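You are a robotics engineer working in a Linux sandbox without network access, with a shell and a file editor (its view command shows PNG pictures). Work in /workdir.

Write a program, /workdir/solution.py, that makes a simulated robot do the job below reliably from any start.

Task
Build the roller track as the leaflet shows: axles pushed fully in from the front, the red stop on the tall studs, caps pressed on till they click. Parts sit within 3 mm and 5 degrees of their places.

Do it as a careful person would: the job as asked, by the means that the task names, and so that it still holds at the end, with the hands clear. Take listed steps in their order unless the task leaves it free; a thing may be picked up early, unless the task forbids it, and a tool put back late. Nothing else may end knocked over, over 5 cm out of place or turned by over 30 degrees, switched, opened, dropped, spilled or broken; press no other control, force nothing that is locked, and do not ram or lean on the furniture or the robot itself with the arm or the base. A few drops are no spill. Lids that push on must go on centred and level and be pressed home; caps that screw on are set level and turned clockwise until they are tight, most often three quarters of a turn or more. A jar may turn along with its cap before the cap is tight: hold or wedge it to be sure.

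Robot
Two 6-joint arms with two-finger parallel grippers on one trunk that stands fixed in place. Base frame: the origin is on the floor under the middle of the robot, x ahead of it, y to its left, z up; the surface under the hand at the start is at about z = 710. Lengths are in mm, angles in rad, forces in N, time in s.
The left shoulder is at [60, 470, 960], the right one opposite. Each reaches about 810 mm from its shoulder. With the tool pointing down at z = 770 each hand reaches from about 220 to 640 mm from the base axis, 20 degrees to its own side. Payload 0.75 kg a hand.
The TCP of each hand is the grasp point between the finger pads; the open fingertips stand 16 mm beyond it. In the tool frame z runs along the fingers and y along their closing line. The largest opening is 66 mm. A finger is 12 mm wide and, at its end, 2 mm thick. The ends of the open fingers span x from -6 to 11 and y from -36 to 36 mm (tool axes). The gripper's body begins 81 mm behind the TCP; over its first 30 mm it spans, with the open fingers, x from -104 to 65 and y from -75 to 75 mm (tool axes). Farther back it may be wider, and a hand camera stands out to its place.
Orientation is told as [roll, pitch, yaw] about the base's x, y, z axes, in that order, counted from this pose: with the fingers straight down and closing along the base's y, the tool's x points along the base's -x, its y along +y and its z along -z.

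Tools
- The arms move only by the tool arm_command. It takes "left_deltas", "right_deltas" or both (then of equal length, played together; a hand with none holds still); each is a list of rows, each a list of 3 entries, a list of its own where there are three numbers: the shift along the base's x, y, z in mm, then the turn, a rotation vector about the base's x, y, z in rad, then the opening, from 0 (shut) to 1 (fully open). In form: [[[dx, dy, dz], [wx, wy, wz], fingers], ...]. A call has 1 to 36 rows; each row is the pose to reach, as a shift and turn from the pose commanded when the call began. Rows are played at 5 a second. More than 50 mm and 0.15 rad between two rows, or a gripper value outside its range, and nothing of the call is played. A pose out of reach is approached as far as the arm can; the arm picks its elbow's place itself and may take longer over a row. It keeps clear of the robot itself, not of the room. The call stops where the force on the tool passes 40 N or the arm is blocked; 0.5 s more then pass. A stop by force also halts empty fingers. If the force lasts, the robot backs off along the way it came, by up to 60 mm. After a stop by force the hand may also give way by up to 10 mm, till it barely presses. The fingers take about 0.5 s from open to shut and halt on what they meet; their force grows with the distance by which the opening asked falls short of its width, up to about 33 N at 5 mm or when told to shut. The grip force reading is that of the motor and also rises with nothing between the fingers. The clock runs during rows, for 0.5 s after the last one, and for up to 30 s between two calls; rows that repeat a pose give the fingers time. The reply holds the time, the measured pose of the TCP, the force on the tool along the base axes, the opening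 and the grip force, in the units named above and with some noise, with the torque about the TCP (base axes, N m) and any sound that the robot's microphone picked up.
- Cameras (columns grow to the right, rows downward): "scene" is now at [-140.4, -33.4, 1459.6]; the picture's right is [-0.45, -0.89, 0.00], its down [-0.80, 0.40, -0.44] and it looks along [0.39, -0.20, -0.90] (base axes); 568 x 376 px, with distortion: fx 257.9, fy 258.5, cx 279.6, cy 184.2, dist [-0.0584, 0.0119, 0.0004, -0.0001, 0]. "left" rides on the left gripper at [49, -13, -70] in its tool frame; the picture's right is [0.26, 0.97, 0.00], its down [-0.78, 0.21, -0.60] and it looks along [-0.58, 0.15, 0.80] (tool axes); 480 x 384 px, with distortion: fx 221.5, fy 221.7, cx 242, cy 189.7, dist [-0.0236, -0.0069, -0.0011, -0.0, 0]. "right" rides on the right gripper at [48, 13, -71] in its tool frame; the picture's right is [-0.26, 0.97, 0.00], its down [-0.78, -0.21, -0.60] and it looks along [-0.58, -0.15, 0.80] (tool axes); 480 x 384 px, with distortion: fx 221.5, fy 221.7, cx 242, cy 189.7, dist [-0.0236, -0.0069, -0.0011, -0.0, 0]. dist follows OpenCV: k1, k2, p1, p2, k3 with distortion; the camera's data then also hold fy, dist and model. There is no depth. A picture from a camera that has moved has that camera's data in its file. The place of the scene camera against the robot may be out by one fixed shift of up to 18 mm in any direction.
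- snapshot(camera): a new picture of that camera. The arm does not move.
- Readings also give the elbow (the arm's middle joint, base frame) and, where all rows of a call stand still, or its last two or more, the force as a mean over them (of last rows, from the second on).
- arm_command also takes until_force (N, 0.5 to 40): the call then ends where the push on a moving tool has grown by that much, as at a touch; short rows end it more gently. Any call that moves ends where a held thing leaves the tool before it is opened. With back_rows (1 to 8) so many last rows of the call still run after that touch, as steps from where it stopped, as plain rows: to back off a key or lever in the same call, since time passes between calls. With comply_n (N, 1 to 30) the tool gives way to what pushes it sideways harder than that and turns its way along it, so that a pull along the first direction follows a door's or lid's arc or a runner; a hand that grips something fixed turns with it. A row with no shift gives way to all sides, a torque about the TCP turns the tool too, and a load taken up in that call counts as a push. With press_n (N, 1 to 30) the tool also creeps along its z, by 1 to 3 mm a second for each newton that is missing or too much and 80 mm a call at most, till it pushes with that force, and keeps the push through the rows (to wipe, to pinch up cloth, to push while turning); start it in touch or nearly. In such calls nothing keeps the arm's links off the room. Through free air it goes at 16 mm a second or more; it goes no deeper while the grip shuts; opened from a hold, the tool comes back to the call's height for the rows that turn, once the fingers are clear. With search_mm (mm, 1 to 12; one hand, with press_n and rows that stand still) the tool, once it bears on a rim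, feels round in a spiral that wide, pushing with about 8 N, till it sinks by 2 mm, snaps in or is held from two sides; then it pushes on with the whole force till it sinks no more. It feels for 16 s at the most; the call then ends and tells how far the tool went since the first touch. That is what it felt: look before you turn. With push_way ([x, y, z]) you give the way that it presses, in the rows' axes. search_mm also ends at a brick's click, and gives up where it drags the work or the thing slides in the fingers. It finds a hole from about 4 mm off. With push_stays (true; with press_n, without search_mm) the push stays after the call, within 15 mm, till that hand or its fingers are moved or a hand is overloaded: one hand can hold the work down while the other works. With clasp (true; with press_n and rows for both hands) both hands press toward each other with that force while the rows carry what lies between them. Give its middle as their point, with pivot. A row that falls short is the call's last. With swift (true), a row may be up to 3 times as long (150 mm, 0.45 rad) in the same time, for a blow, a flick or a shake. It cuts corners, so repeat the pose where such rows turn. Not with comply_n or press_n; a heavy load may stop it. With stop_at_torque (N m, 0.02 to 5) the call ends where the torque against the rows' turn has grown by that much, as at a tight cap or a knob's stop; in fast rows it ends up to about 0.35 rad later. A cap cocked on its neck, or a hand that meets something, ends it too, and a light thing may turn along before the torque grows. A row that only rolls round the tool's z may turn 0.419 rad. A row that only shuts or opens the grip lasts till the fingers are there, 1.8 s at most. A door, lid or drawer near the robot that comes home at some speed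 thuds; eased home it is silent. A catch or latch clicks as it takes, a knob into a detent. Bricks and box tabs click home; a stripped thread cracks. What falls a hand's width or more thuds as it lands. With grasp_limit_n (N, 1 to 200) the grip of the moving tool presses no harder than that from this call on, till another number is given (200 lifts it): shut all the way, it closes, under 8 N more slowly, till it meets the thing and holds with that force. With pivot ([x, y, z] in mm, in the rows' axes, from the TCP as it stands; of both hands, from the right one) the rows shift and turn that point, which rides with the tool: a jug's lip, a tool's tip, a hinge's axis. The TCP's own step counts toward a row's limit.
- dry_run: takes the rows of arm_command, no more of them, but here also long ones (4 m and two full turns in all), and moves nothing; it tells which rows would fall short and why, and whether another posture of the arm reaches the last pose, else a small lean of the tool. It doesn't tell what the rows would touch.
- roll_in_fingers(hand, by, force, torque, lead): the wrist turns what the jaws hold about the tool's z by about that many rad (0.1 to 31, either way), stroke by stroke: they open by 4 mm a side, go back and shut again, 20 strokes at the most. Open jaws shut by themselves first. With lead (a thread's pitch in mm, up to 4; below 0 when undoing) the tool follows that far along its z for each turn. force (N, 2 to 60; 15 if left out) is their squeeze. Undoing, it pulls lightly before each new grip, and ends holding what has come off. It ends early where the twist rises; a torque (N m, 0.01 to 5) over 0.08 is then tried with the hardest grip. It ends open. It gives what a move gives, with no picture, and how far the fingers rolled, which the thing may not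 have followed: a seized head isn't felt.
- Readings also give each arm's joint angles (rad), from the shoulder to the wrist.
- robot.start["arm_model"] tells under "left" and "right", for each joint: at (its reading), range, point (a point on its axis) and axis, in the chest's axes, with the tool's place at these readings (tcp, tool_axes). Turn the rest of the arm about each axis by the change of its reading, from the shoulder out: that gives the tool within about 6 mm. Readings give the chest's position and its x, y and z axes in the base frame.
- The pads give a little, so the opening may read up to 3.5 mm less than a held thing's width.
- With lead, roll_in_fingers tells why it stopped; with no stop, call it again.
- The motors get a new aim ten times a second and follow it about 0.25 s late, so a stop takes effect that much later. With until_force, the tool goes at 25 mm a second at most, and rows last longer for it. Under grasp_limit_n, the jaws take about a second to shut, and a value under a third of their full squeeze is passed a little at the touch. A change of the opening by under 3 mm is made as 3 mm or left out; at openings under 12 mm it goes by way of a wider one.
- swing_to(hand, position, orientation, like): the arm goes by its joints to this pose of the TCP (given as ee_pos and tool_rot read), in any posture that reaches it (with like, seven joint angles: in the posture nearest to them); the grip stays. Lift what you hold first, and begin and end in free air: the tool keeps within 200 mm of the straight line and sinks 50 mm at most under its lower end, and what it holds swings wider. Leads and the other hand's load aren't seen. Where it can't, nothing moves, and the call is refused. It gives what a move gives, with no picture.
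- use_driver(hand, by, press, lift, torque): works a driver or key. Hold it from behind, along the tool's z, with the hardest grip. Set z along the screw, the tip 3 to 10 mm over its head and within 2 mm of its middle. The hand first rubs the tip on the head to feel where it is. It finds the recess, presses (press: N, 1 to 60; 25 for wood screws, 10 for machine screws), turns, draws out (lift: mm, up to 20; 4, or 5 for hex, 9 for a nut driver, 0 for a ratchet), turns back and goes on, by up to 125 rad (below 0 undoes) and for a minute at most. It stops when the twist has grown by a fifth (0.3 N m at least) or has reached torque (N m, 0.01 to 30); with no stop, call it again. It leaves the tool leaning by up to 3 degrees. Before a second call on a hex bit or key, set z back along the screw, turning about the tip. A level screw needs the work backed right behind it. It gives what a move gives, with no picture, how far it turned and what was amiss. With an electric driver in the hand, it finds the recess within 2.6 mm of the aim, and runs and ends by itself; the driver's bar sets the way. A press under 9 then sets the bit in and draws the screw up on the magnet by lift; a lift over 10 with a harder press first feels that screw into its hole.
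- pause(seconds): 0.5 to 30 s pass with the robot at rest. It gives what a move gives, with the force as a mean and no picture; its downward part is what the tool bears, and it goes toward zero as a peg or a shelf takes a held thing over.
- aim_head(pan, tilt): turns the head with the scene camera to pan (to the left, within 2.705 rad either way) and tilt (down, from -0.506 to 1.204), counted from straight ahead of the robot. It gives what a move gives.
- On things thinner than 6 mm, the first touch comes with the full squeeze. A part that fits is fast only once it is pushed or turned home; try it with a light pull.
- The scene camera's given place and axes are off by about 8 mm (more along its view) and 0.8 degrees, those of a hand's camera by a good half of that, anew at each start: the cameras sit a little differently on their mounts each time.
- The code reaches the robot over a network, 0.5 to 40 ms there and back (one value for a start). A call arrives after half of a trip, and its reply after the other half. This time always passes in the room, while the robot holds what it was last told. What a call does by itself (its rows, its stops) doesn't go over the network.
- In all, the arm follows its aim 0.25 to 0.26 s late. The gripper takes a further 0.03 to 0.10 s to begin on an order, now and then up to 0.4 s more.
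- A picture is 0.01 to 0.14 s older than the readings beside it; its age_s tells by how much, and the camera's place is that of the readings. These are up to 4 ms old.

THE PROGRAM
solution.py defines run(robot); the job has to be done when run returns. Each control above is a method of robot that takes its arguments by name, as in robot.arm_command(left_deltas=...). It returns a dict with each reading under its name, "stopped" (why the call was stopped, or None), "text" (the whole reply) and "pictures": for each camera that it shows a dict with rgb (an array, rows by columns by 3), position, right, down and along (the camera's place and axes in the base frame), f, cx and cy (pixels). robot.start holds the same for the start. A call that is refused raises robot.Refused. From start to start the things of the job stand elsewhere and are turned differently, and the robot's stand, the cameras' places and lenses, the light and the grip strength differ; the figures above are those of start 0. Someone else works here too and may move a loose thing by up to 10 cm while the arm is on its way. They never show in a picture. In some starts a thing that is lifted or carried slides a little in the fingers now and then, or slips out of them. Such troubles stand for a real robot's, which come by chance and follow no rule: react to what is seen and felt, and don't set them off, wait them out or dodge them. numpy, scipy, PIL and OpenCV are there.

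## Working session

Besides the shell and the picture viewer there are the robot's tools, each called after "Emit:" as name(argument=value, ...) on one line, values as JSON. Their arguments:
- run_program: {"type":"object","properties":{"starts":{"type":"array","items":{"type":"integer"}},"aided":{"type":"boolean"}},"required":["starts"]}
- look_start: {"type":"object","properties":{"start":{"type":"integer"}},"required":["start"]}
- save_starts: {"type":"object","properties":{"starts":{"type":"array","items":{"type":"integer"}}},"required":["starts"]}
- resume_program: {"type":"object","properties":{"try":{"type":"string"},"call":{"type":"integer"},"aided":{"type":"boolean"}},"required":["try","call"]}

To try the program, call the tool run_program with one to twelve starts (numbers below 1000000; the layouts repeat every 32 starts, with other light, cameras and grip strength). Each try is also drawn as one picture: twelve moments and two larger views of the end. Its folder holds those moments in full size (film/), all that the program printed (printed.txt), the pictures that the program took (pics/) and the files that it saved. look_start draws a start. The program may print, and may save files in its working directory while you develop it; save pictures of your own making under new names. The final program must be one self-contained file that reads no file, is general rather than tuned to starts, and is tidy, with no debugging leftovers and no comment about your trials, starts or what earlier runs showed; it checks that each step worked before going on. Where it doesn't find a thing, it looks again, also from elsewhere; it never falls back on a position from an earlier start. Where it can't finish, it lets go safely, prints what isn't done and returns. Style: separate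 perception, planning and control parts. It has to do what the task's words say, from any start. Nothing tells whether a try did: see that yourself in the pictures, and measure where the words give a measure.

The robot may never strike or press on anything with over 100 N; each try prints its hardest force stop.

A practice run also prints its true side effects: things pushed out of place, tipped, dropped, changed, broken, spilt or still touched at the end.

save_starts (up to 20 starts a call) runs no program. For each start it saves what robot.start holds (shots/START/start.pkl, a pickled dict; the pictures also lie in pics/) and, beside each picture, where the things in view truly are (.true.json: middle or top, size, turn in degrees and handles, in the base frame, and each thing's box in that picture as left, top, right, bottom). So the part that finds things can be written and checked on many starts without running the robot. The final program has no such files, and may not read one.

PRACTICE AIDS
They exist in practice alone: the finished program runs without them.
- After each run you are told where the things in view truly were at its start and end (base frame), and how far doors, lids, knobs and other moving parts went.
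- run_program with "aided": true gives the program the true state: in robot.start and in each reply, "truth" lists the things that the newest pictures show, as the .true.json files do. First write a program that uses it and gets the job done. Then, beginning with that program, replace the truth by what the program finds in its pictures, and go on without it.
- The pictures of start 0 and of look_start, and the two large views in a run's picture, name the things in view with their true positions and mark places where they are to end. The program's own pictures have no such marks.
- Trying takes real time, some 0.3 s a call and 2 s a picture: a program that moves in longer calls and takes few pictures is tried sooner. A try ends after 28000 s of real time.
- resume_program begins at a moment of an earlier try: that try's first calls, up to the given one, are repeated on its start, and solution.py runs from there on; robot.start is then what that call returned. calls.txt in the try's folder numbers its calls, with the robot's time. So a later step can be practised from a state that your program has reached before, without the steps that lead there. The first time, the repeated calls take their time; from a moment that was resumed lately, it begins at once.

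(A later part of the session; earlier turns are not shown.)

```bash
cd /workdir; cat src/d_*.py src/e_*.py src/f_*.py
```

```text
from c_model import *

BOARD_RGB = np.array([160.0, 150.0, 125.0])
# Each colour as mean and spread of (log red/green, log blue/green, log brightness), with the board as BOARD_RGB.
COLOURS = {
    "board": ((0.07, -0.17, 4.35), (0.055, 0.065, 0.55)),
    "plate": ((-0.09, 0.09, 4.15), (0.05, 0.06, 0.4)),
    "black": ((-0.02, 0.0, 3.2), (0.1, 0.12, 0.45)),
    "finger": ((0.08, -0.1, 3.3), (0.18, 0.2, 0.35)),
    "hole": ((0.0, 0.1, 2.9), (0.6, 0.6, 0.5)),
    "steel": ((0.0, 0.02, 4.65), (0.13, 0.15, 0.5)),
    "blue": ((-0.33, 0.36, 4.2), (0.16, 0.15, 0.5)),
    "orange": ((0.57, -1.0, 4.6), (0.11, 0.3, 0.4)),
    "red": ((1.15, -0.15, 4.15), (0.22, 0.13, 0.4)),
    "yellow": ((0.15, -1.35, 4.5), (0.06, 0.25, 0.45)),
    "wood": ((0.3, -0.35, 4.1), (0.13, 0.15, 0.5)),
}
NAMES = list(COLOURS) + ["other"]
OTHER = NAMES.index("other")
MEANS, SPREADS = (np.array([c[k] for c in COLOURS.values()] + [(9, 9, 9)], np.float32) for k in (0, 1))


def likeness(rgb, colour, tolerance=1.0, shade=False):
    """From 0 to 1, how well pixels suit a colour, given by its index. In the shade a colour is darker and duller."""
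    logs, light = np.log(np.maximum(rgb, 0) + 8), np.log(rgb.mean(-1, keepdims=True) + 8)
    means, spreads = MEANS[colour], SPREADS[colour]
    vivid, grain, dark = (np.clip((light - 2.1) / 1.5, 0, 1), 2.9 * np.exp(-light), 2.2) if shade else (1, 0, 1)
    hue = (logs[..., ::2] - logs[..., 1:2] - vivid * means[..., :2]) ** 2 / (spreads[..., :2] ** 2 + grain ** 2)
    light = (light[..., 0] - means[..., 2]) / spreads[..., 2]
    return 1 / (1 + ((hue.sum(-1) + np.maximum(light, -light / dark) ** 2) / (3 * tolerance) ** 2) ** 3)


def camera_pose(data):
    axes = np.array([data["right"], data["down"], data["along"]]).T
    return pose(data["position"], Rotation.from_matrix(axes).as_matrix())


class Picture:
    """One picture with its lens, taken from a frame with x to the right, y down and z along the view."""

    def __init__(self, data, frame, gain=(1, 1, 1)):
        self.frame, self.gain = frame, np.array(gain, np.float32)
        self.focal = np.array([data["f"], data.get("fy", data["f"])])
        self.centre = np.array([data["cx"], data["cy"]])
        self.dist = np.array(data.get("dist", np.zeros(5)), float)
        self.raw = np.asarray(data["rgb"], np.float32)
        self.rgb = self.raw * self.gain
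        self.size = np.array(self.raw.shape[1::-1])

    @property
    def eye(self):
        return self.frame.world[:3, 3]

    def _bent(self, xy):
        k1, k2, p1, p2, k3 = self.dist
        x, y = xy[:, 0], xy[:, 1]
        r2 = np.minimum(x * x + y * y, 3.0)
        radial = 1 + r2 * (k1 + r2 * (k2 + r2 * k3))
        return np.c_[x * radial + 2 * p1 * x * y + p2 * (r2 + 2 * x * x),
                     y * radial + 2 * p2 * x * y + p1 * (r2 + 2 * y * y)]

    def project(self, points):
        """Pixels of points; those behind the camera land far outside."""
        local = apply(inv(self.frame.world), points)
        pixels = self._bent(local[:, :2] / np.maximum(local[:, 2:], 1e-3)) * self.focal + self.centre
        return np.where(local[:, 2:] > 5, np.clip(pixels, -1e4, 1e4), -1e4)

    def rays(self, pixels):
        """Unit rays through pixels."""
        bent = (np.asarray(pixels, float) - self.centre) / self.focal
        xy = bent.copy()
        for _ in range(5):
            xy += bent - self._bent(xy)
        rays = np.c_[xy, np.ones(len(xy))] @ self.frame.world[:3, :3].T
        return rays / np.linalg.norm(rays, axis=1, keepdims=True)

    def inside(self, pixels, margin=3):
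        return ((pixels >= margin) & (pixels <= self.size - 1 - margin)).all(-1)

    def sample(self, pixels):
        maps = (np.atleast_2d(pixels[..., k]).astype(np.float32) for k in (0, 1))
        values = cv2.remap(self.rgb, *maps, cv2.INTER_LINEAR, None, cv2.BORDER_REPLICATE)
        return values if pixels.ndim > 2 else values[0]

    def cast(self, pixels, bodies):
        """For each pixel: distance, body index and colour index of what the model shows there."""
        rays, eye = self.rays(pixels), self.eye
        depth, owner, colour = np.full(len(rays), np.inf), np.full(len(rays), -1), np.full(len(rays), OTHER)
        for k, body in enumerate(bodies):
            to_body = inv(body.world)
            local_eye, local_rays = apply(to_body, eye), rays @ to_body[:3, :3].T
            for solid in body.solids:
                at, distance = solid.hit(local_eye, local_rays)
                if len(at):
                    at, distance = at[distance < depth[at]], distance[distance < depth[at]]
                    depth[at], owner[at], colour[at] = distance, k, NAMES.index(solid.colour)
        return depth, owner, colour

    def grid(self, step):
        return np.mgrid[step // 2:self.size[1]:step, step // 2:self.size[0]:step].reshape(2, -1).T[:, ::-1] * 1.0

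    def balance(self, bodies):
        """Scales the colours so that the lit board looks like BOARD_RGB."""
        pixels = self.grid(8)
        seen = self.sample(pixels)[self.cast(pixels, bodies)[2] == NAMES.index("board")]
        ratio = np.log((seen[:, 0] + 8) / (seen[:, 2] + 8))
        seen = seen[(np.abs(ratio - 0.25) < 0.3) & (seen.min(1) > 35)]
        if len(seen) > 30:
            brightness = seen.mean(1)
            change = BOARD_RGB / (np.median(seen / brightness[:, None], axis=0) * np.percentile(brightness, 75))
            self.gain = (self.gain * change).astype(np.float32)
            self.rgb = self.raw * self.gain


class Marks:
    """Points that should show a colour or, with a weight below zero, should not."""

    def __init__(self, *groups):
        """Each group is (points, name of the colour, weight of the whole group)."""
        self.points = np.vstack([points for points, _, _ in groups])
        self.colours = np.concatenate([[NAMES.index(name)] * len(points) for points, name, _ in groups])
        self.weights = np.concatenate([[weight / len(points)] * len(points) for points, _, weight in groups])

    def score(self, maps, clouds):
        return sum(colour_map.votes(clouds, self.colours) @ self.weights for colour_map in maps)

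    def best_pose(self, maps, poses, cov):
        """Of the poses, the one that suits the maps best, bettered by a step within cov; and its score."""
        scores = [self.score(maps, self.points @ t[:, :3, :3].transpose(0, 2, 1) + t[:, None, :3, 3])
                  for t in np.array_split(poses, len(poses) * len(self.points) // 200000 + 1)]
        t = poses[np.concatenate(scores).argmax()]
        step, best = best_step(lambda steps: self.score(maps, moved(apply(t, self.points), steps, t[:3, 3])), cov)
        return nudged(t, step), best


class ColourMap:
    """Tells how well a picture suits coloured points, leaving out what the given bodies hide or explain."""

    STEP = 4

    def __init__(self, picture, bodies, colours, blur=0.7, tolerance=1.0):
        self.picture = picture
        shape = (picture.size[::-1] + self.STEP // 2 - 1) // self.STEP
        depth, _, shown = (v.reshape(shape) for v in picture.cast(picture.grid(self.STEP), bodies))
        self.depth = cv2.erode(np.minimum(depth, 1e4), np.ones((2, 2)))
        shown = cv2.resize(shown.astype(np.uint8), tuple(picture.size), interpolation=cv2.INTER_NEAREST)
        self.maps = np.zeros(picture.rgb.shape[:2] + (len(NAMES),), np.float32)
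        smooth = cv2.GaussianBlur(picture.rgb, (0, 0), 0.6)
        board, plate = (likeness(smooth, NAMES.index(name)) for name in ("board", "plate"))
        for colour in np.unique(colours):
            rival = {"board": 0, "blue": plate / 2}.get(NAMES[colour], board)
            suits = likeness(smooth, colour, tolerance) * (1 - rival)
            explained = cv2.dilate((shown == colour).astype(np.uint8), np.ones((3, 3))) > 0
            self.maps[..., colour] = cv2.GaussianBlur(np.where(explained, 0, 2 * suits - 1), (0, 0), blur)

    def votes(self, points, colours):
        """For points (..., 3): from -1 (another colour) over 0 (not seen) to 1 (their colour)."""
        flat = points.reshape(-1, 3)
        pixels = self.picture.project(flat)
        column, row = np.clip(pixels.round(), 0, self.picture.size - 1).astype(int).T
        depth = self.depth[np.minimum(row // self.STEP, len(self.depth) - 1),
                           np.minimum(column // self.STEP, self.depth.shape[1] - 1)]
        seen = self.picture.inside(pixels, 0) & (np.linalg.norm(flat - self.picture.eye, axis=1) < depth + 12)
        colours = np.broadcast_to(colours, points.shape[:-1]).ravel()
        return (self.maps[row, column, colours] * seen).reshape(points.shape[:-1])


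def moved(points, steps, origin):
    """The points after each of many steps, which turn about the origin."""
    turned_points = Rotation.from_rotvec(steps[:, 3:]).as_matrix() @ (points - origin).T
    return turned_points.transpose(0, 2, 1) + origin + steps[:, None, :3]


def best_step(score, cov, count=400, rounds=5):
    """The step with the highest score, sought at random in a cloud that starts as cov and shrinks."""
    random, mean = np.random.default_rng(0), np.zeros(len(cov))
    for k in range(rounds):
        steps = np.vstack([mean, random.multivariate_normal(mean, cov, count, method="eigh")])
        scores = score(steps)
        elite = steps[np.argsort(-scores)[:count // 16]]
        mean, cov = elite[:count // 50].mean(0), np.cov(elite.T) + 0.1 * cov
    return elite[0], scores.max()


def slopes(points, ways, bodies, owners, reference, estimates):
    """How far each point, fixed in its body, moves along its way against the reference per step of the estimates."""
    lineages, columns = [body.lineage for body in bodies], []
    for frame, derivative in (estimate.freedom() for estimate in estimates):
        sign = np.array([frame in line for line in lineages], float)[owners] - (frame in reference.lineage)
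        at, column = np.flatnonzero(sign), np.zeros((len(points), derivative.shape[1]))
        if len(at):
            axes = frame.parent.world[:3, :3] if frame.parent else np.eye(3)
            lever = np.cross(points[at] - frame.world[:3, 3], ways[at])
            column[at] = np.c_[ways[at] @ axes, lever @ axes] * sign[at, None] @ derivative
        columns.append(column)
    return np.hstack(columns)


class Edges:
    """Points on the outlines that the model shows in one picture, to be matched to the colour edges near them."""

    def __init__(self, picture, bodies, traced):
        self.picture, self.bodies = picture, bodies
        rows = self._outlines(traced)
        pixels = picture.project(rows[:, 3:6])
        cells = (pixels // 3) @ [1, 1000] + 1e6 * (rows[:, 12] * 16 + rows[:, 13])
        keep = np.unique(cells, return_index=True)[1]
        keep = keep[picture.inside(pixels[keep], 4)]
        rows, pixels = rows[keep], pixels[keep]
        along = picture.project(rows[:, 3:6] + 0.2 * rows[:, 6:9]) - pixels
        normal = along[:, ::-1] * [1, -1] / np.maximum(np.linalg.norm(along, axis=1, keepdims=True), 1e-9)
        out = picture.project(rows[:, 3:6] + 0.2 * rows[:, 9:12]) - pixels
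        normal *= np.where((normal * out).sum(1, keepdims=True) < 0, -1, 1)
        probes = np.vstack([pixels + step * normal for step in (-0.3, -1.8, 0.3, 1.8)])
        depth, owner, colour = (v.reshape(4, -1) for v in picture.cast(probes, bodies))
        distance, crease = np.linalg.norm(rows[:, 3:6] - picture.eye, axis=1), rows[:, 14] > 0
        good = (owner[0] == rows[:, 12]) & (colour[0] == rows[:, 13]) & (colour[1] == colour[0])
        good &= (colour[2] == colour[3]) & (depth[0] > distance - 8) & (depth[2] > distance - 8)
        shaded = np.isin(colour[0], [NAMES.index("blue"), NAMES.index("red")])
        good &= np.where(crease, (colour[2] == colour[0]) & shaded, colour[2] != colour[0])
        self.local, self.owner, self.crease = rows[good, :3], owner[0, good], crease[good]
        self.pixels, self.normal, self.found = pixels[good], normal[good], pixels[good]
        self.inner, self.outer = colour[0, good], colour[2, good]
        self.quality, self.residual = np.ones(good.sum()), np.zeros(good.sum())

    def _outlines(self, traced):
        """One row for each point: place in its body, place, tangent, outward way, body, colour, is a crease."""
        rows = [np.zeros((0, 15))]
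        for body in traced:
            t = body.world
            local_eye = apply(inv(t), self.picture.eye)
            for solid in (solid for solid in body.solids if solid.traced):
                seen, crease = solid.outline(local_eye)
                points = solid.points[seen]
                tags = np.tile([self.bodies.index(body), NAMES.index(solid.colour)], (len(seen), 1))
                rows.append(np.c_[points, apply(t, points), solid.tangents[seen] @ t[:3, :3].T,
                                  solid.outward[seen] @ t[:3, :3].T, tags, crease])
        return np.vstack(rows)

    def match(self, window):
        """Seeks, up to so many pixels across each outline, the edge with the right colours on its two sides."""
        steps = np.arange(-2 * window - 5, 2 * window + 6) / 2
        line = self.pixels[:, None] + steps[None, :, None] * self.normal[:, None]
        side = (self.normal[:, ::-1] * [0.8, -0.8])[:, None]
        profile = sum(self.picture.sample(line + k * side) for k in (-1, 0, 1)) / 3
        inner, outer = profile[:, 1:-9], profile[:, 9:-1]
        own, other = self.inner[:, None], self.outer[:, None]
        beyond = likeness(outer, np.where(other == OTHER, own, other), shade=True)
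        suits = likeness(inner, own, shade=True) * np.where(other == OTHER, 1 - beyond, beyond)
        slope = (profile[:, 6:-2] + profile[:, 5:-3] - profile[:, 3:-5] - profile[:, 2:-6]) / 3
        grey = slope.mean(-1, keepdims=True)
        slope = np.sqrt(grey[..., 0] ** 2 + 7 * ((slope - grey) ** 2).mean(-1))
        before, here, after = slope[:, :-2], slope[:, 1:-1], slope[:, 2:]
        strength = np.clip((here - 2.5) / 8, 0, 1) * ((here >= before) & (here > after)) * suits
        steps = steps[5:-5]
        score = strength * here ** 0.3 * np.exp(-0.5 * (steps / window) ** 2) * self.picture.inside(line[:, 5:-5], 2)
        at = np.arange(len(score)), score.argmax(1)
        peak = 0.25 * (after[at] - before[at]) / np.maximum(2 * here[at] - before[at] - after[at], 1e-6)
        self.found = self.pixels + (steps[at[1]] + np.clip(peak, -0.25, 0.25))[:, None] * self.normal
        self.quality = np.where(strength[at] > 0.2, strength[at], 0)
        return self

    def weights(self):
        """What each point is worth; the points of one colour of one body share a part of their errors."""
        group = self.owner * 16 + self.inner
        count = np.bincount(group, self.quality)[group]
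        vague = np.isin(self.inner, [NAMES.index(name) for name in ("board", "plate", "steel")])
        return self.quality / (0.12 + 0.003 * count) / np.where(vague, 5, 1)

    def linearised(self, estimates):
        """Updates the residuals, in pixels, and gives their derivatives by the steps of each estimate."""
        points = np.zeros((len(self.owner), 3))
        for k in np.unique(self.owner):
            points[self.owner == k] = apply(self.bodies[k].world, self.local[self.owner == k])
        self.residual = ((self.picture.project(points) - self.found) * self.normal).sum(1)
        camera = self.picture.frame.world
        local = apply(inv(camera), points)
        slope = self.normal * self.picture.focal / local[:, 2:]
        slope = np.c_[slope, -(slope * local[:, :2]).sum(1) / local[:, 2]] @ camera[:3, :3].T
        return slopes(points, slope, self.bodies, self.owner, self.picture.frame, estimates)


class Fit:
    """Moves the estimates until the outlines of the traced bodies lie on the edges of the pictures."""

    def __init__(self, pictures, bodies, traced, estimates, windows, first_steps=None):
        self.estimates = estimates
        ends = np.cumsum([len(estimate.cov) for estimate in estimates])
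        self.slices = [slice(end - len(estimate.cov), end) for estimate, end in zip(estimates, ends)]
        self.prior = block_diag(*(np.linalg.inv(estimate.cov) for estimate in estimates))
        self.total = np.zeros(ends[-1])
        self._move(np.concatenate([(first_steps or {}).get(e, np.zeros(len(e.cov))) for e in estimates]))
        for window in windows:
            self.edges = [Edges(picture, bodies, traced) for picture in pictures]
            self.edges = [edges.match(window) for edges in self.edges if len(edges.owner)]
            for scale in (window / 2, window / 3, window / 4):
                self._step(scale)

    def _move(self, step):
        self.total += step
        for estimate, at in zip(self.estimates, self.slices):
            estimate.nudge(step[at])

    def _step(self, scale):
        self.information, pull = self.prior.copy(), -self.prior @ self.total
        for edges in self.edges:
            jacobian = edges.linearised(self.estimates)
            weight = edges.weights() / (1 + (edges.residual / scale) ** 2) / max(1, scale)
            self.information += jacobian.T @ (jacobian * weight[:, None])
            pull -= jacobian.T @ (weight * edges.residual)
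        self._move(np.linalg.solve(self.information, pull))

    def accept(self, rejected=()):
        """Keeps the new estimates, but for the rejected ones."""
        cov = np.linalg.inv(self.information)
        for estimate, at in zip(self.estimates, self.slices):
            if estimate in rejected:
                estimate.nudge(-self.total[at])
            else:
                estimate.cov = (cov[at, at] + cov[at, at].T) / 2

    def undo(self):
        for estimate, at in zip(self.estimates, self.slices):
            estimate.nudge(-self.total[at])

    def support(self, bodies, picture=None):
        """How many outline points of these bodies were expected, and the share of them that was found."""
        expected = found = 0
        for edges in (edges for edges in self.edges if picture in (None, edges.picture)):
            mine = np.array([body in bodies for body in edges.bodies])[edges.owner] & ~edges.crease
            expected += mine.sum()
            found += (mine & (edges.quality > 0) & (np.abs(edges.residual) < 1.2)).sum()
        return int(expected), found / max(expected, 1)
from d_vision import *

JOINTS = [0, 1, 3, 4, 5, 6]


def turns(axis, angles):
    """Rotation matrices about the y (1) or z (2) axis, for an array of angles."""
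    i, j = (axis + 1) % 3, (axis + 2) % 3
    r = np.zeros(np.shape(angles) + (3, 3))
    r[..., axis, axis] = 1
    r[..., i, i] = r[..., j, j] = np.cos(angles)
    r[..., j, i] = np.sin(angles)
    r[..., i, j] = -r[..., j, i]
    return r


class Chain:
    """Kinematics of an arm with waist, shoulder, elbow and a roll-pitch-roll wrist, in the base frame."""

    AXES = (2, 1, 1, 2, 1, 2)

    def __init__(self, model, chest):
        at, points, axes = (np.array(model[key])[JOINTS] for key in ("at", "point", "axis"))
        tool = pose(model["tcp"] + chest, Rotation.from_matrix(np.array(model["tool_axes"]).T).as_matrix())
        corners = np.vstack([points[[1, 2, 4]] + chest, tool[:3, 3]])
        self.shoulder, self.lengths = corners[0], np.linalg.norm(np.diff(corners, axis=0), axis=1)
        self.limits = np.array(model["range"])[JOINTS]
        self.signs, self.zeros = np.ones(6), np.zeros(6)
        angles = self._angles(tool)
        self.signs = np.sign((self.links(angles)[1] * axes).sum(1))
        self.zeros = angles - self.signs * at

    def links(self, q):
        """For one or many postures: shoulder, elbow, wrist and TCP; the joints' axes; the tool's rotation."""
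        angles = self.signs * np.asarray(q) + self.zeros
        r, axes, directions = np.eye(3), [], []
        for k, axis in enumerate(self.AXES):
            r = r @ turns(axis, angles[..., k])
            axes.append(r[..., axis] * self.signs[k])
            if axis == 1:
                directions.append(r[..., 2])
        steps = np.stack([0 * directions[0]] + directions, -2) * np.r_[0, self.lengths][:, None]
        return self.shoulder + steps.cumsum(-2), np.stack(axes, -2), r

    def pose(self, q):
        corners, _, r = self.links(q)
        return pose(corners[3], r)

    def jacobian(self, q):
        corners, axes, _ = self.links(q)
        return np.vstack([np.cross(axes, corners[3] - corners[[0, 0, 1, 2, 2, 2]]).T, axes.T])

    def loads(self, q):
        """The torque that the arm's own weight puts on each joint, roughly, in N m."""
        corners, axes, _ = self.links(q)
        middles = (corners[:-1] + corners[1:]) / 2
        moments = [np.cross((middles[k:] - corners[k]).sum(0), -0.008 * Z) for k in (0, 0, 1, 2, 2, 2)]
        return (np.array(moments) * axes).sum(1)

    def _angles(self, tool):
        upper, fore, hand = self.lengths
        wrist = tool[:3, 3] - hand * tool[:3, 2] - self.shoulder
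        cosine = (wrist @ wrist - upper ** 2 - fore ** 2) / (2 * upper * fore)
        if abs(cosine) > 1:
            return None
        waist, elbow = np.arctan2(wrist[1], wrist[0]), np.arccos(cosine)
        lift = np.arctan2(norm(wrist[:2]), wrist[2]) - np.arctan2(fore * np.sin(elbow), upper + fore * cosine)
        r = (turns(2, waist) @ turns(1, lift + elbow)).T @ tool[:3, :3]
        return np.array([waist, lift, elbow, np.arctan2(r[1, 2], r[0, 2]), np.arccos(np.clip(r[2, 2], -1, 1)),
                         np.arctan2(r[2, 1], -r[2, 0])])

    def solve(self, tool):
        """The posture with the elbow up and the wrist bent down that gives this pose; None out of reach."""
        angles = self._angles(tool)
        if angles is not None:
            return (self.signs * (angles - self.zeros) + np.pi) % (2 * np.pi) - np.pi
        return None
from e_chain import *


class Hand(Frame):
    """Where a hand truly is in the kit's frame: what its joints read, put right by errors that pictures pin down.

    The errors are the pose of the arm's stand, the joints' zeros, their sag under load, the seat of the gripper,
    and a rest that wanders as the arm moves.
    """

    STAND, ZEROS, SAG, SEAT, WANDER = slice(0, 6), slice(6, 12), slice(12, 18), slice(18, 21), slice(21, 27)
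    WANDERING = spread(0.6, 0.2)

    def __init__(self, side, start):
        joints = np.diag(np.r_[12, 8, 15, 35, 35, 40, 0.1, 0.5, 1.5, 4, 4, 0.1] ** 2 * 1e-6)
        cov = block_diag(spread((20, 20, 12), (0.3, 0.3, 1.2)), joints, np.diag([0.5, 0.5, 4]), self.WANDERING)
        super().__init__(np.eye(4), cov, solids=hand_solids() + [camera_solid()])
        self.prior = cov.copy()
        self.side, self.chain = side, Chain(start["arm_model"][side], np.array(start["chest position"]))
        self.base, self.errors, self.q, self.gain = np.eye(4), np.zeros(len(cov)), None, np.ones(3)
        self.fingers = [Frame(np.eye(4), None, self, finger_solids(sign)) for sign in (-1, 1)]
        self.read(start)
        self.lens = start["pictures"][side]
        self.camera = Frame(inv(self.local) @ camera_pose(self.lens), spread(5, 0.4), self)

    @property
    def bodies(self):
        return [self] + self.fingers

    @property
    def stand(self):
        """The base frame as this arm has it, in the kit's frame."""
        return nudged(np.eye(4), self.errors[self.STAND]) @ self.base

    def read(self, reply):
        q = np.array(reply[self.side + "_joint angles"])[JOINTS]
        if self.q is not None:
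            kept = np.ones(len(self.cov))
            kept[self.WANDER] = share = np.exp(-np.abs(q - self.q).sum() / 0.6)
            self.errors, self.cov = self.errors * kept, self.cov * np.outer(kept, kept)
            self.cov[self.WANDER, self.WANDER] += (1 - share ** 2) * self.WANDERING
        self.set(q, reply[self.side + "_grip_width"])

    def set(self, q, opening):
        self.q, self.opening, self.local = q, opening, self.place(q)
        for finger, sign in zip(self.fingers, (-1, 1)):
            finger.local = pose(sign * opening / 2 * Y)

    def true_angles(self, q):
        return q + self.errors[self.ZEROS] + self.errors[self.SAG] * self.chain.loads(q)

    def place(self, q):
        """The tool's pose where the joints read q."""
        tool = self.stand @ self.chain.pose(self.true_angles(q)) @ pose(self.errors[self.SEAT])
        return nudged(tool, self.errors[self.WANDER])

    def posture(self, tool):
        """What the joints read with the tool at this pose; None out of reach."""
        tool = inv(self.stand) @ nudged(tool, -self.errors[self.WANDER]) @ pose(-self.errors[self.SEAT])
        q = self.chain.solve(tool)
        return None if q is None else 2 * q - self.true_angles(q)

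    def freedom(self):
        stand = np.eye(6)
        stand[:3, 3:] = np.cross(self.local[:3, 3], np.eye(3))
        joints = np.kron(np.eye(2), self.stand[:3, :3]) @ self.chain.jacobian(self.true_angles(self.q))
        seat = np.vstack([self.local[:3, :3], np.zeros((3, 3))])
        return self, np.hstack([stand, joints, joints * self.chain.loads(self.q), seat, np.eye(6)])

    def nudge(self, step):
        self.errors = self.errors + step
        self.local = self.place(self.q)
```

```bash
cd /workdir; cat src/g_*.py src/h_*.py
```

```text
from f_hand import *

TABLE_HEIGHT = 710
SIDES = ("left", "right")


class Trouble(Exception):
    """A step that can't be done."""


class Part(Frame):
    """A part of the kit. Its parent is the hand that holds it."""

    def __init__(self, kind, local, cov):
        super().__init__(local, cov, None, kind.solids)
        self.kind, self.built, self.origin = kind, False, local

    @property
    def keys(self):
        return apply(self.world, self.kind.keys)

    def about_pads(self, cov):
        """The covariance of a held part's pose, given that of its point between the pads."""
        lever = np.eye(6)
        lever[:3, 3:] = np.cross(self.local[:3, 3] - (FINGER_X, 0, 10), np.eye(3))
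        return lever @ cov @ lever.T

    def sliding(self, mm):
        """How a held part may have moved between the pads."""
        return self.about_pads(spread((mm, 0.1, mm), (0.15, 1.4 * mm, 0.15)))

    def attach(self, hand, picked):
        """Notes that the hand has shut on the part, which has centred it and turned it flat to the pads."""
        t, self.origin = inv(hand.world) @ picked, self.world
        across = t[:3, :3] @ self.kind.closing
        square = rot(np.cross(across, Y * np.sign(across[1]))) @ t[:3, :3]
        grip = min(apply(t, self.kind.grips), key=norm)
        self.local, self.parent = pose(grip * (1, 0, 1) + square @ t[:3, :3].T @ (t[:3, 3] - grip), square), hand
        self.cov = self.about_pads(spread((1, 0.5, 1), (1, 2, 1)))

    def detach(self):
        self.local, self.parent, self.cov = self.world, None, spread(1.5, 1.5)

    def overlaps(self, other):
        """Whether so much of this part would be inside the other that they can't both be there."""
        core = apply(inv(other.world) @ self.world, np.vstack([solid.shell(-3) for solid in self.kind.filled]))
        return np.mean(np.min([solid.clearance(core) for solid in other.kind.filled], axis=0) < 0) > 0.1


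def level_poses(places, yaws):
    """A level pose for each of the places at each of the yaws."""
    poses = np.tile(np.eye(4), (len(places), len(yaws), 1, 1))
    poses[:, :, :3, :3], poses[:, :, :3, 3] = turns(2, np.array(yaws)), np.array(places)[:, None]
    return poses.reshape(-1, 4, 4)


def part_marks(kind):
    """The colours of a part inside its outline, and not just outside it."""
    return Marks(*((solid.shell(outward), solid.colour, weight / len(kind.filled))
                   for solid in kind.filled for outward, weight in ((-2.5, 1), (5, -0.5))))


def finger_marks(hand):
    """The colour of the fingers inside their outline, as the hand's own camera sees it, and not outside it."""
    groups = []
    for finger in hand.fingers:
        wedge = finger.solids[0]
        seen, crease = wedge.outline(apply(inv(finger.world), hand.camera.world[:3, 3]))
        seen = seen[~crease & (wedge.points[seen, 2] > -15)]
        groups += [(apply(finger.world, wedge.points[seen] - 1.5 * sign * wedge.outward[seen]), "finger", sign)
                   for sign in (1, -1)]
    return Marks(*groups)


def kit_marks(placed):
    """The colours of the board, of the base plate and of the parts placed as (kind, pose)."""
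    plate = np.array([(x, y, PLATE_TOP) for x in (-54, -40, 0, 54) for y in np.linspace(-152, 152, 12)])
    groups = [(plate, "plate", 0.25)]
    groups += [(apply(t, kind.solids[0].shell(-3)[::2]), kind.solids[0].colour, kind.length / 2000)
               for kind, t in placed]
    board = np.array([(x, y, 0) for x in np.linspace(-195, 110, 9) for y in np.linspace(-340, 340, 19)])
    taken = cKDTree(np.vstack([points[:, :2] for points, _, _ in groups]))
    return Marks(*groups, (board[taken.query(board[:, :2])[0] > 22], "board", 0.4))


class Scene:
    """What is known of the kit, its parts and the hands, kept up to date by pictures."""

    def __init__(self, robot):
        self.robot, self.parts = robot, []
        self.kit, self.room = (Frame(np.eye(4), solids=solids) for solids in (kit_solids(), room_solids()))
        self.hands = [Hand(side, robot.start) for side in SIDES]
        self.fit, self.pictures, self.last_seen = None, [], {}
        self.random, self.setbacks = np.random.default_rng(0), 0

    @property
    def bodies(self):
        return [self.kit, self.room] + self.parts + [body for hand in self.hands for body in hand.bodies]

    def whim(self):
        """A cost drawn by chance, so that a step that has failed is planned differently."""
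        return self.random.uniform(0, 3 * min(self.setbacks, 3))

    def loose(self, kind):
        return [part for part in self.parts if part.kind is kind and not part.built]

    def built(self, kind):
        return [part for part in self.parts if part.kind is kind and part.built]

    def shoot(self, hand):
        return Picture(self.robot.snapshot(camera=hand.side)["pictures"][hand.side], hand.camera, hand.gain)

    def mount_camera(self, hand, pictures):
        """Finds how the hand's camera sits from the outline of its open fingers."""
        marks, eye = finger_marks(hand), hand.camera.world[:3, 3]
        maps = [ColourMap(picture, [], marks.colours, 2) for picture in pictures]
        turn, along, fits = np.kron(np.eye(2), hand.local[:3, :3]), np.r_[hand.camera.local[:3, 2], 0, 0, 0], []
        across = hand.camera.cov - 0.95 * hand.camera.cov[0, 0] * np.outer(along, along)
        for depth in np.outer(np.linspace(-12, 12, 7), along):
            step, _ = best_step(lambda steps: marks.score(maps, moved(marks.points, -(steps + depth) @ turn.T, eye)), across)
            fits.append(Fit(pictures, hand.fingers, hand.fingers, [hand.camera], (8, 5, 3, 2, 2), {hand.camera: step + depth}))
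            fits[-1].undo()
        best = max(fits, key=lambda fit: fit.support(hand.fingers)[1])
        self.fit = best  # dev
        if best.support(hand.fingers)[1] < 0.65:
            return False
        hand.camera.nudge(best.total)
        return True

    def overview(self):
        """Seeks the kit in a picture from the head; if it is there, notes where it and its big parts are."""
        data = self.robot.snapshot(camera="scene")["pictures"]["scene"]
        eye = Frame(camera_pose(data), spread((20, 20, 15), (0.8, 0.8, 2)))
        picture, marks = Picture(data, eye), kit_marks([(ROLLER, runner) for runner in RUNNERS])
        places = [(x, y, TABLE_HEIGHT - TABLE_TOP) for x in range(300, 700, 16) for y in range(-500, 500, 16)]
        kit, _ = marks.best_pose([ColourMap(picture, [], marks.colours, 1.5, 1.8)],
                                 level_poses(places, np.arange(-42, 43, 6) * DEG), spread(10, (0.5, 0.5, 3)))
        eye.local, self.parts = inv(kit) @ eye.local, []
        picture.balance([self.kit])
        self.fit = Fit([picture], [self.kit, self.room], [self.kit], [eye], (5, 3, 2))
        if self.fit.support([self.kit])[1] < 0.4:
            return False
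        kit = camera_pose(data) @ inv(eye.local)
        kit = pose(np.r_[kit[:2, 3], TABLE_HEIGHT - TABLE_TOP], rot(rotvec(kit[:3, :3]) * Z))
        for hand in self.hands:
            hand.base = inv(kit)
            hand.set(hand.q, hand.opening)
        self.take_stock((ROLLER, RAIL, STOP), [picture])
        return len(self.parts) >= 4

    def missing(self, kind):
        return sum(part.kind is kind for part in self.parts) < kind.count

    def seek(self, kind, pictures):
        """The best match by colour for a part that lies where no known body does; None if there is none."""
        marks, middle = part_marks(kind), apply(kind.rest, kind.solids[0].centre)
        maps, places = [ColourMap(picture, self.bodies, marks.colours) for picture in pictures], [np.zeros((0, 3))]
        for colour_map, level in product(maps, (0, TABLE_TOP)):
            pixels = np.argwhere(colour_map.maps[..., marks.colours[0]] > 0.2)[:, ::-1]
            eye, rays = colour_map.picture.eye, colour_map.picture.rays(pixels)
            rays = rays[rays[:, 2] < -0.1]
            beneath = eye + rays * (level + middle[2] - eye[2]) / rays[:, 2:] - middle[2] * Z
            on_board = ((beneath > BOARD.low) & (beneath < BOARD.high))[:, :2].all(1)
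            places.append(beneath[on_board == (level == 0)])
        places = np.vstack(places)
        places = places[(np.abs(places[:, :2] - (-60, 0)) < (200, 450)).all(1)]
        if not len(places):
            return None
        places = places[np.unique(places[:, :2] // (kind.width / 3 + 1), axis=0, return_index=True)[1]]
        yaws = np.arange(-np.pi / 2, np.pi * (1.5 if kind is AXLE else 0.5), kind.width / kind.length)
        poses = level_poses(places[::len(places) // 400 + 1], yaws) @ shifted(kind.rest, -middle * (1, 1, 0))
        cov = spread((4, 4, 0.2), (0.2, 0.2, 3))
        if (last := self.last_seen.get(kind.name)) is not None:
            poses = np.vstack([poses, [shifted(last, -drop * Z) for drop in range(0, int(max(last[2, 3], 1)), 3)]])
            cov = spread(3, 3)
        t, score = marks.best_pose(maps, poses, cov)
        print("seek", kind.name, t[:3, 3], round(score, 2))  # dev
        return Part(kind, t, cov) if score > 0.3 else None

    def confirm(self, new, pictures):
        """Fits parts that were added on a guess, and takes back those whose outlines the pictures don't show."""
        if new:
            fit = Fit(pictures, self.bodies, new, new, (4, 3, 2))
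            fit.accept()
            for part in new:
                part.cov = part.cov + spread((2, 2, 0.2), (0.2, 0.2, 1))
                expected, share = fit.support([part])
                print(part.kind.name, part.world[:3, 3], expected, round(share, 2))  # dev
                twin = any(part.overlaps(other) for other in self.parts[:self.parts.index(part)] if other.kind is part.kind)
                if twin or expected < (30 if part.kind is AXLE else 8) or share < 0.45:
                    self.parts.remove(part)

    def take_stock(self, kinds, pictures):
        """Adds the parts of these kinds that are missing so far, where colours and outlines show them."""
        known = len(self.parts)
        for kind in kinds:
            while self.missing(kind) and (part := self.seek(kind, pictures)):
                self.parts.append(part)
        self.confirm(self.parts[known:], pictures)

    def vacant(self, kind, poses):
        """Those of the poses at which a part of this kind would be clear of the loose parts and of its like."""
        others = [apply(part.world, part.kind.skin) for part in self.parts
                  if part.parent is None and (not part.built or part.kind is kind)]
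        taken = cKDTree(np.vstack(others + [1e4 * Z]))
        return [t for t in poses if taken.query(apply(t, kind.skin))[0].min() > 8]

    def check_saddles(self, pictures):
        """Adds the axles that lie in their saddles."""
        new = [Part(AXLE, t, spread((2, 1, 0.5), 0.5)) for t in self.vacant(AXLE, SADDLES)]
        self.parts += new
        self.confirm(new, pictures)

    def register(self, hand):
        """Finds a hand's pose, however roughly it is known, from the colours in its picture."""
        picture, marks = self.shoot(hand), kit_marks([(part.kind, part.world) for part in self.parts])
        maps, derivative = [ColourMap(picture, hand.fingers, marks.colours, 3, 1.8)], hand.freedom()[1]
        cov = derivative @ hand.cov @ derivative.T
        step, _ = best_step(lambda steps: marks.score(maps, moved(marks.points, -steps, hand.local[:3, 3])),
                            cov, 1500, 7)
        step = hand.cov @ derivative.T @ np.linalg.solve(cov, step)
        hand.nudge(step)
        picture.balance(self.bodies)
        hand.nudge(-step)
        self.fit = Fit([picture], self.bodies, [self.kit] + self.parts, [hand] + self.parts, (9, 6, 4, 3, 2),
                       {hand: step})
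        if self.fit.support([self.kit] + self.parts)[1] < 0.45:
            self.fit.undo()
            return False
        self.fit.accept()
        hand.gain, self.pictures = picture.gain, [picture]
        return True

    @property
    def traced(self):
        return [self.kit] + self.parts + [finger for hand in self.hands for finger in hand.fingers]

    def look(self, hands, windows=(5, 3, 2), sliding=0.5):
        """Takes a picture from each of these hands and fits all that they show; held parts may have slid so far."""
        self.pictures = [self.shoot(hand) for hand in hands]
        for part in self.parts:
            part.cov = part.cov + (spread(0.05, 0.03) if part.parent is None else part.sliding(sliding))
        for hand in self.hands:
            hand.cov[hand.WANDER, hand.WANDER] += spread(0.2, 0.05)
        self.jolt(0.05)
        self.fit = Fit(self.pictures, self.bodies, self.traced, self.hands + self.parts, windows)
        self.fit.accept([part for part in self.parts if self.fit.support([part])[1] < 0.3])

    def jolt(self, mm):
        """Allows for the board having slid on the table by about so much."""
        for hand in self.hands:
            hand.cov[hand.STAND, hand.STAND] += spread((mm, mm, 0), (0, 0, mm / 5))

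    def seen(self, part):
        """Whether the last look showed the part's outline where it is thought to be."""
        expected, share = self.fit.support([part])
        return expected >= 8 and share >= 0.4

    def missed(self, part):
        """Whether the last look should have shown the part's outline, and didn't."""
        return self.fit.support([part])[0] >= 8 and not self.seen(part)

    def relocate(self, part, cov):
        """Seeks a part in the last look's pictures, within cov of where it was thought to be; tells if it was found."""
        marks, (expected, share) = part_marks(part.kind), self.fit.support([part])
        others = [body for body in self.bodies if body is not part]
        maps = [ColourMap(picture, others, marks.colours, 1.5) for picture in self.pictures]
        turn = np.kron(np.eye(2), part.parent.world[:3, :3] if part.parent else np.eye(3))
        points, known = apply(part.world, marks.points), part.cov
        step, score = best_step(lambda steps: marks.score(maps, moved(points, steps @ turn.T, part.world[:3, 3])), cov)
        part.cov = cov
        fit = Fit(self.pictures, self.bodies, [part], [part], (8, 5, 3, 2), {part: step})
        count, better = fit.support([part])
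        print("relocate", part.kind.name, expected, round(share, 2), "->", count, round(better, 2), "score", round(score, 2), fit.total[:3], fit.total[3:] / DEG)  # dev
        if better >= max(0.45, share + 0.1) and count * better >= 15:
            fit.accept()
            return True
        fit.undo()
        part.cov = known
        return False

    def load(self, hand):
        return next((part for part in self.parts if part.parent is hand), None)

    def lose(self, part):
        """Forgets a part that isn't where it was thought to be."""
        self.parts.remove(part)
        self.last_seen[part.kind.name] = part.world

    def read(self, reply):
        """Takes in the robot's readings. Fingers that have shut all the way have lost what they held."""
        for hand in self.hands:
            hand.read(reply)
        for part in [part for part in self.parts if part.parent and part.parent.opening < 2]:
            self.lose(part)
            raise Trouble(f"the {part.kind.name} slipped out of the fingers")

    def doubt(self, part, hands):
        """By how many mm pictures from these hands would leave the keys of a part in doubt."""
        estimates = self.hands + [part]
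        information = block_diag(*(np.linalg.inv(hand.cov + 0.3 * hand.prior) for hand in self.hands),
                                 np.linalg.inv(spread(2, 2)))
        for hand in hands:
            edges = Edges(Picture(hand.lens, hand.camera), self.bodies, self.traced)
            jacobian = edges.linearised(estimates)
            information += jacobian.T @ (jacobian * edges.weights()[:, None])
        keys = part.keys
        jacobian = slopes(keys.repeat(3, 0), np.tile(np.eye(3), (len(keys), 1)), [part], np.zeros(keys.size, int),
                          self.kit, estimates)
        return np.sqrt(np.trace(jacobian @ np.linalg.solve(information, jacobian.T)) / len(keys))
from g_scene import *

BODY_SKIN = np.vstack([solid.shell(4, 14) for solid in hand_solids() + [camera_solid()]])
FINGER_SKIN = np.vstack([solid.skin(spacing) for solid, spacing in zip(finger_solids(1), (4, 10))])
# The robot's own platform, in the base frame, with the distance that the arms keep from it.
PLATFORM = box((-300, 183), (-700, 700), (600, 848), "other")
ARM_MARGIN = 35
FULL_STRETCH = 603


def hand_skin(opening):
    finger = FINGER_SKIN + opening / 2 * Y
    return np.vstack([BODY_SKIN, finger, finger * (1, -1, 1)])


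def forearm_skin(hand, q):
    elbow, wrist = apply(hand.stand, hand.chain.links(hand.true_angles(q))[0][1:3])
    return (np.linspace(elbow, wrist, 10)[:, None] + 38 * np.vstack([np.eye(3), -np.eye(3)])).reshape(-1, 3)


class Obstacles:
    """Solids to be kept clear of, each given with its pose and a margin."""

    def __init__(self, entries):
        self.entries = [(solid, inv(t), margin) for solid, t, margin in entries]
        self.low = np.array([apply(t, solid.corners).min(0) - margin for solid, t, margin in entries])
        self.high = np.array([apply(t, solid.corners).max(0) + margin for solid, t, margin in entries])

    def clearance(self, points, enough):
        """The least distance of the points beyond the margins, if that is less than enough."""
        near = (self.low < points.max(0) + enough) & (self.high > points.min(0) - enough)
        for k in np.flatnonzero(near.all(1)):
            close = points[((points > self.low[k] - enough) & (points < self.high[k] + enough)).all(1)]
            if len(close):
                solid, to_solid, margin = self.entries[k]
                enough = min(enough, solid.clearance(apply(to_solid, close)).min() - margin)
                if enough < -2:
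                    break
        return enough


def arm_entries(hand):
    entries = [(solid, body.world, ARM_MARGIN) for body in hand.bodies for solid in body.solids]
    return entries + [(Solid(forearm_skin(hand, hand.q), "other", False), np.eye(4), ARM_MARGIN)]


class Space:
    """Where one hand can go among the things of the scene, but for those ignored, and the given entries."""

    def __init__(self, scene, hand, entries=(), ignored=()):
        bodies = [scene.kit, scene.room] + [p for p in scene.parts if p not in ignored and p.parent is not hand]
        self.hand, self.whim = hand, scene.whim
        self.obstacles = Obstacles([(solid, body.world, 0) for body in bodies for solid in body.solids
                                    if solid.colour != "hole"] + [(PLATFORM, hand.stand, -12), *entries])

    def leeway(self, q):
        """How far the joints are from their limits, at the least."""
        return ((q[:, None] - self.hand.chain.limits) * (1, -1)).min()

    def posture(self, tool):
        """The posture for this pose, if it is clear of the joints' limits and of a straight elbow or wrist."""
        q = self.hand.posture(tool)
        if q is None or self.leeway(q) < 0 or self.stretch(q) > FULL_STRETCH or abs(q[3]) > 1.9 or abs(q[4]) < 0.15:
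            return None
        return q

    def stretch(self, q):
        corners = self.hand.chain.links(q)[0]
        return norm(corners[2] - corners[0])

    def effort(self, q):
        """How awkward a posture is: stretched, leaning, twisted, near a limit, or with a nearly straight wrist."""
        tilt, stretch = np.arccos(np.clip(-self.hand.chain.links(q)[2][2, 2], -1, 1)), self.stretch(q)
        terms = [(stretch - 480) / 40, (stretch - 585) / 3, tilt / (25 * DEG), abs(q[5]) / 2.5, (abs(q[5]) - 2.8) * 20,
                 (0.1 - self.leeway(q)) * 40, (0.4 - abs(q[4])) * 12]
        return (np.maximum(terms, 0) ** 2).sum()

    def clearance(self, q, skin, enough=20):
        """How clear the arm is in this posture, with skin as the points that go with the tool."""
        points = np.vstack([apply(self.hand.place(q), skin), forearm_skin(self.hand, q)])
        platform = PLATFORM.clearance(apply(self.hand.chain.pose(q), skin)).min()
        return self.obstacles.clearance(points, enough if platform > 12 else min(enough, 1 + platform / 4))

    def withdrawn(self, q, up, back):
        """The posture with the tool higher, and nearer to the shoulder."""
        tool = self.hand.place(q)
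        way = unit((apply(self.hand.stand, self.hand.chain.shoulder) - tool[:3, 3]) * (1, 1, 0))
        return self.posture(shifted(tool, up * Z + back * way))

    def between(self, a, b, mm, rad):
        """Postures on the line from a to b, so close that the tool moves about so far from one to the next."""
        poses = [self.hand.chain.pose(q) for q in np.linspace(a, b, 5)]
        steps = np.abs([gap(t, before) for before, t in zip(poses, poses[1:])])
        count = 4 * max(np.linalg.norm(steps[:, :3], axis=1).max() / mm, np.linalg.norm(steps[:, 3:], axis=1).max() / rad)
        return list(np.linspace(a, b, int(count) + 2)[1:])

    def route(self, goal, skin, margin=15):
        """The corners of a clear way to the goal posture; None if there is none."""
        start = self.hand.q
        ends = [(q, self.hand.place(q)[:3, 3], self.clearance(q, skin, margin) - 1.5) for q in (start, goal)]

        def clear(a, b):
            for q in self.between(a, b, 16, 0.1):
                at = self.hand.place(q)[:3, 3]
                needed = min([margin] + [least + 0.15 * norm(at - end) for _, end, least in ends])
                if self.clearance(q, skin, margin) < needed:
                    return False
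            return True

        lifts = [(0, 0), (30, 0), (60, 15), (100, 40), (60, 100), (150, 100), (220, 160)]
        firsts, lasts = ([self.withdrawn(q, *lift) if any(lift) else q for lift in lifts] for q in (start, goal))
        firsts = [(k, q) for k, q in enumerate(firsts) if q is not None and (not k or clear(start, q))]
        lasts = [(k, q) for k, q in enumerate(lasts) if q is not None and (not k or clear(q, goal))]
        for (_, first), (_, last) in sorted(product(firsts, lasts), key=lambda p: p[0][0] ** 2 + p[1][0] ** 2):
            if clear(first, last):
                return [first, last, goal]
        return None
```

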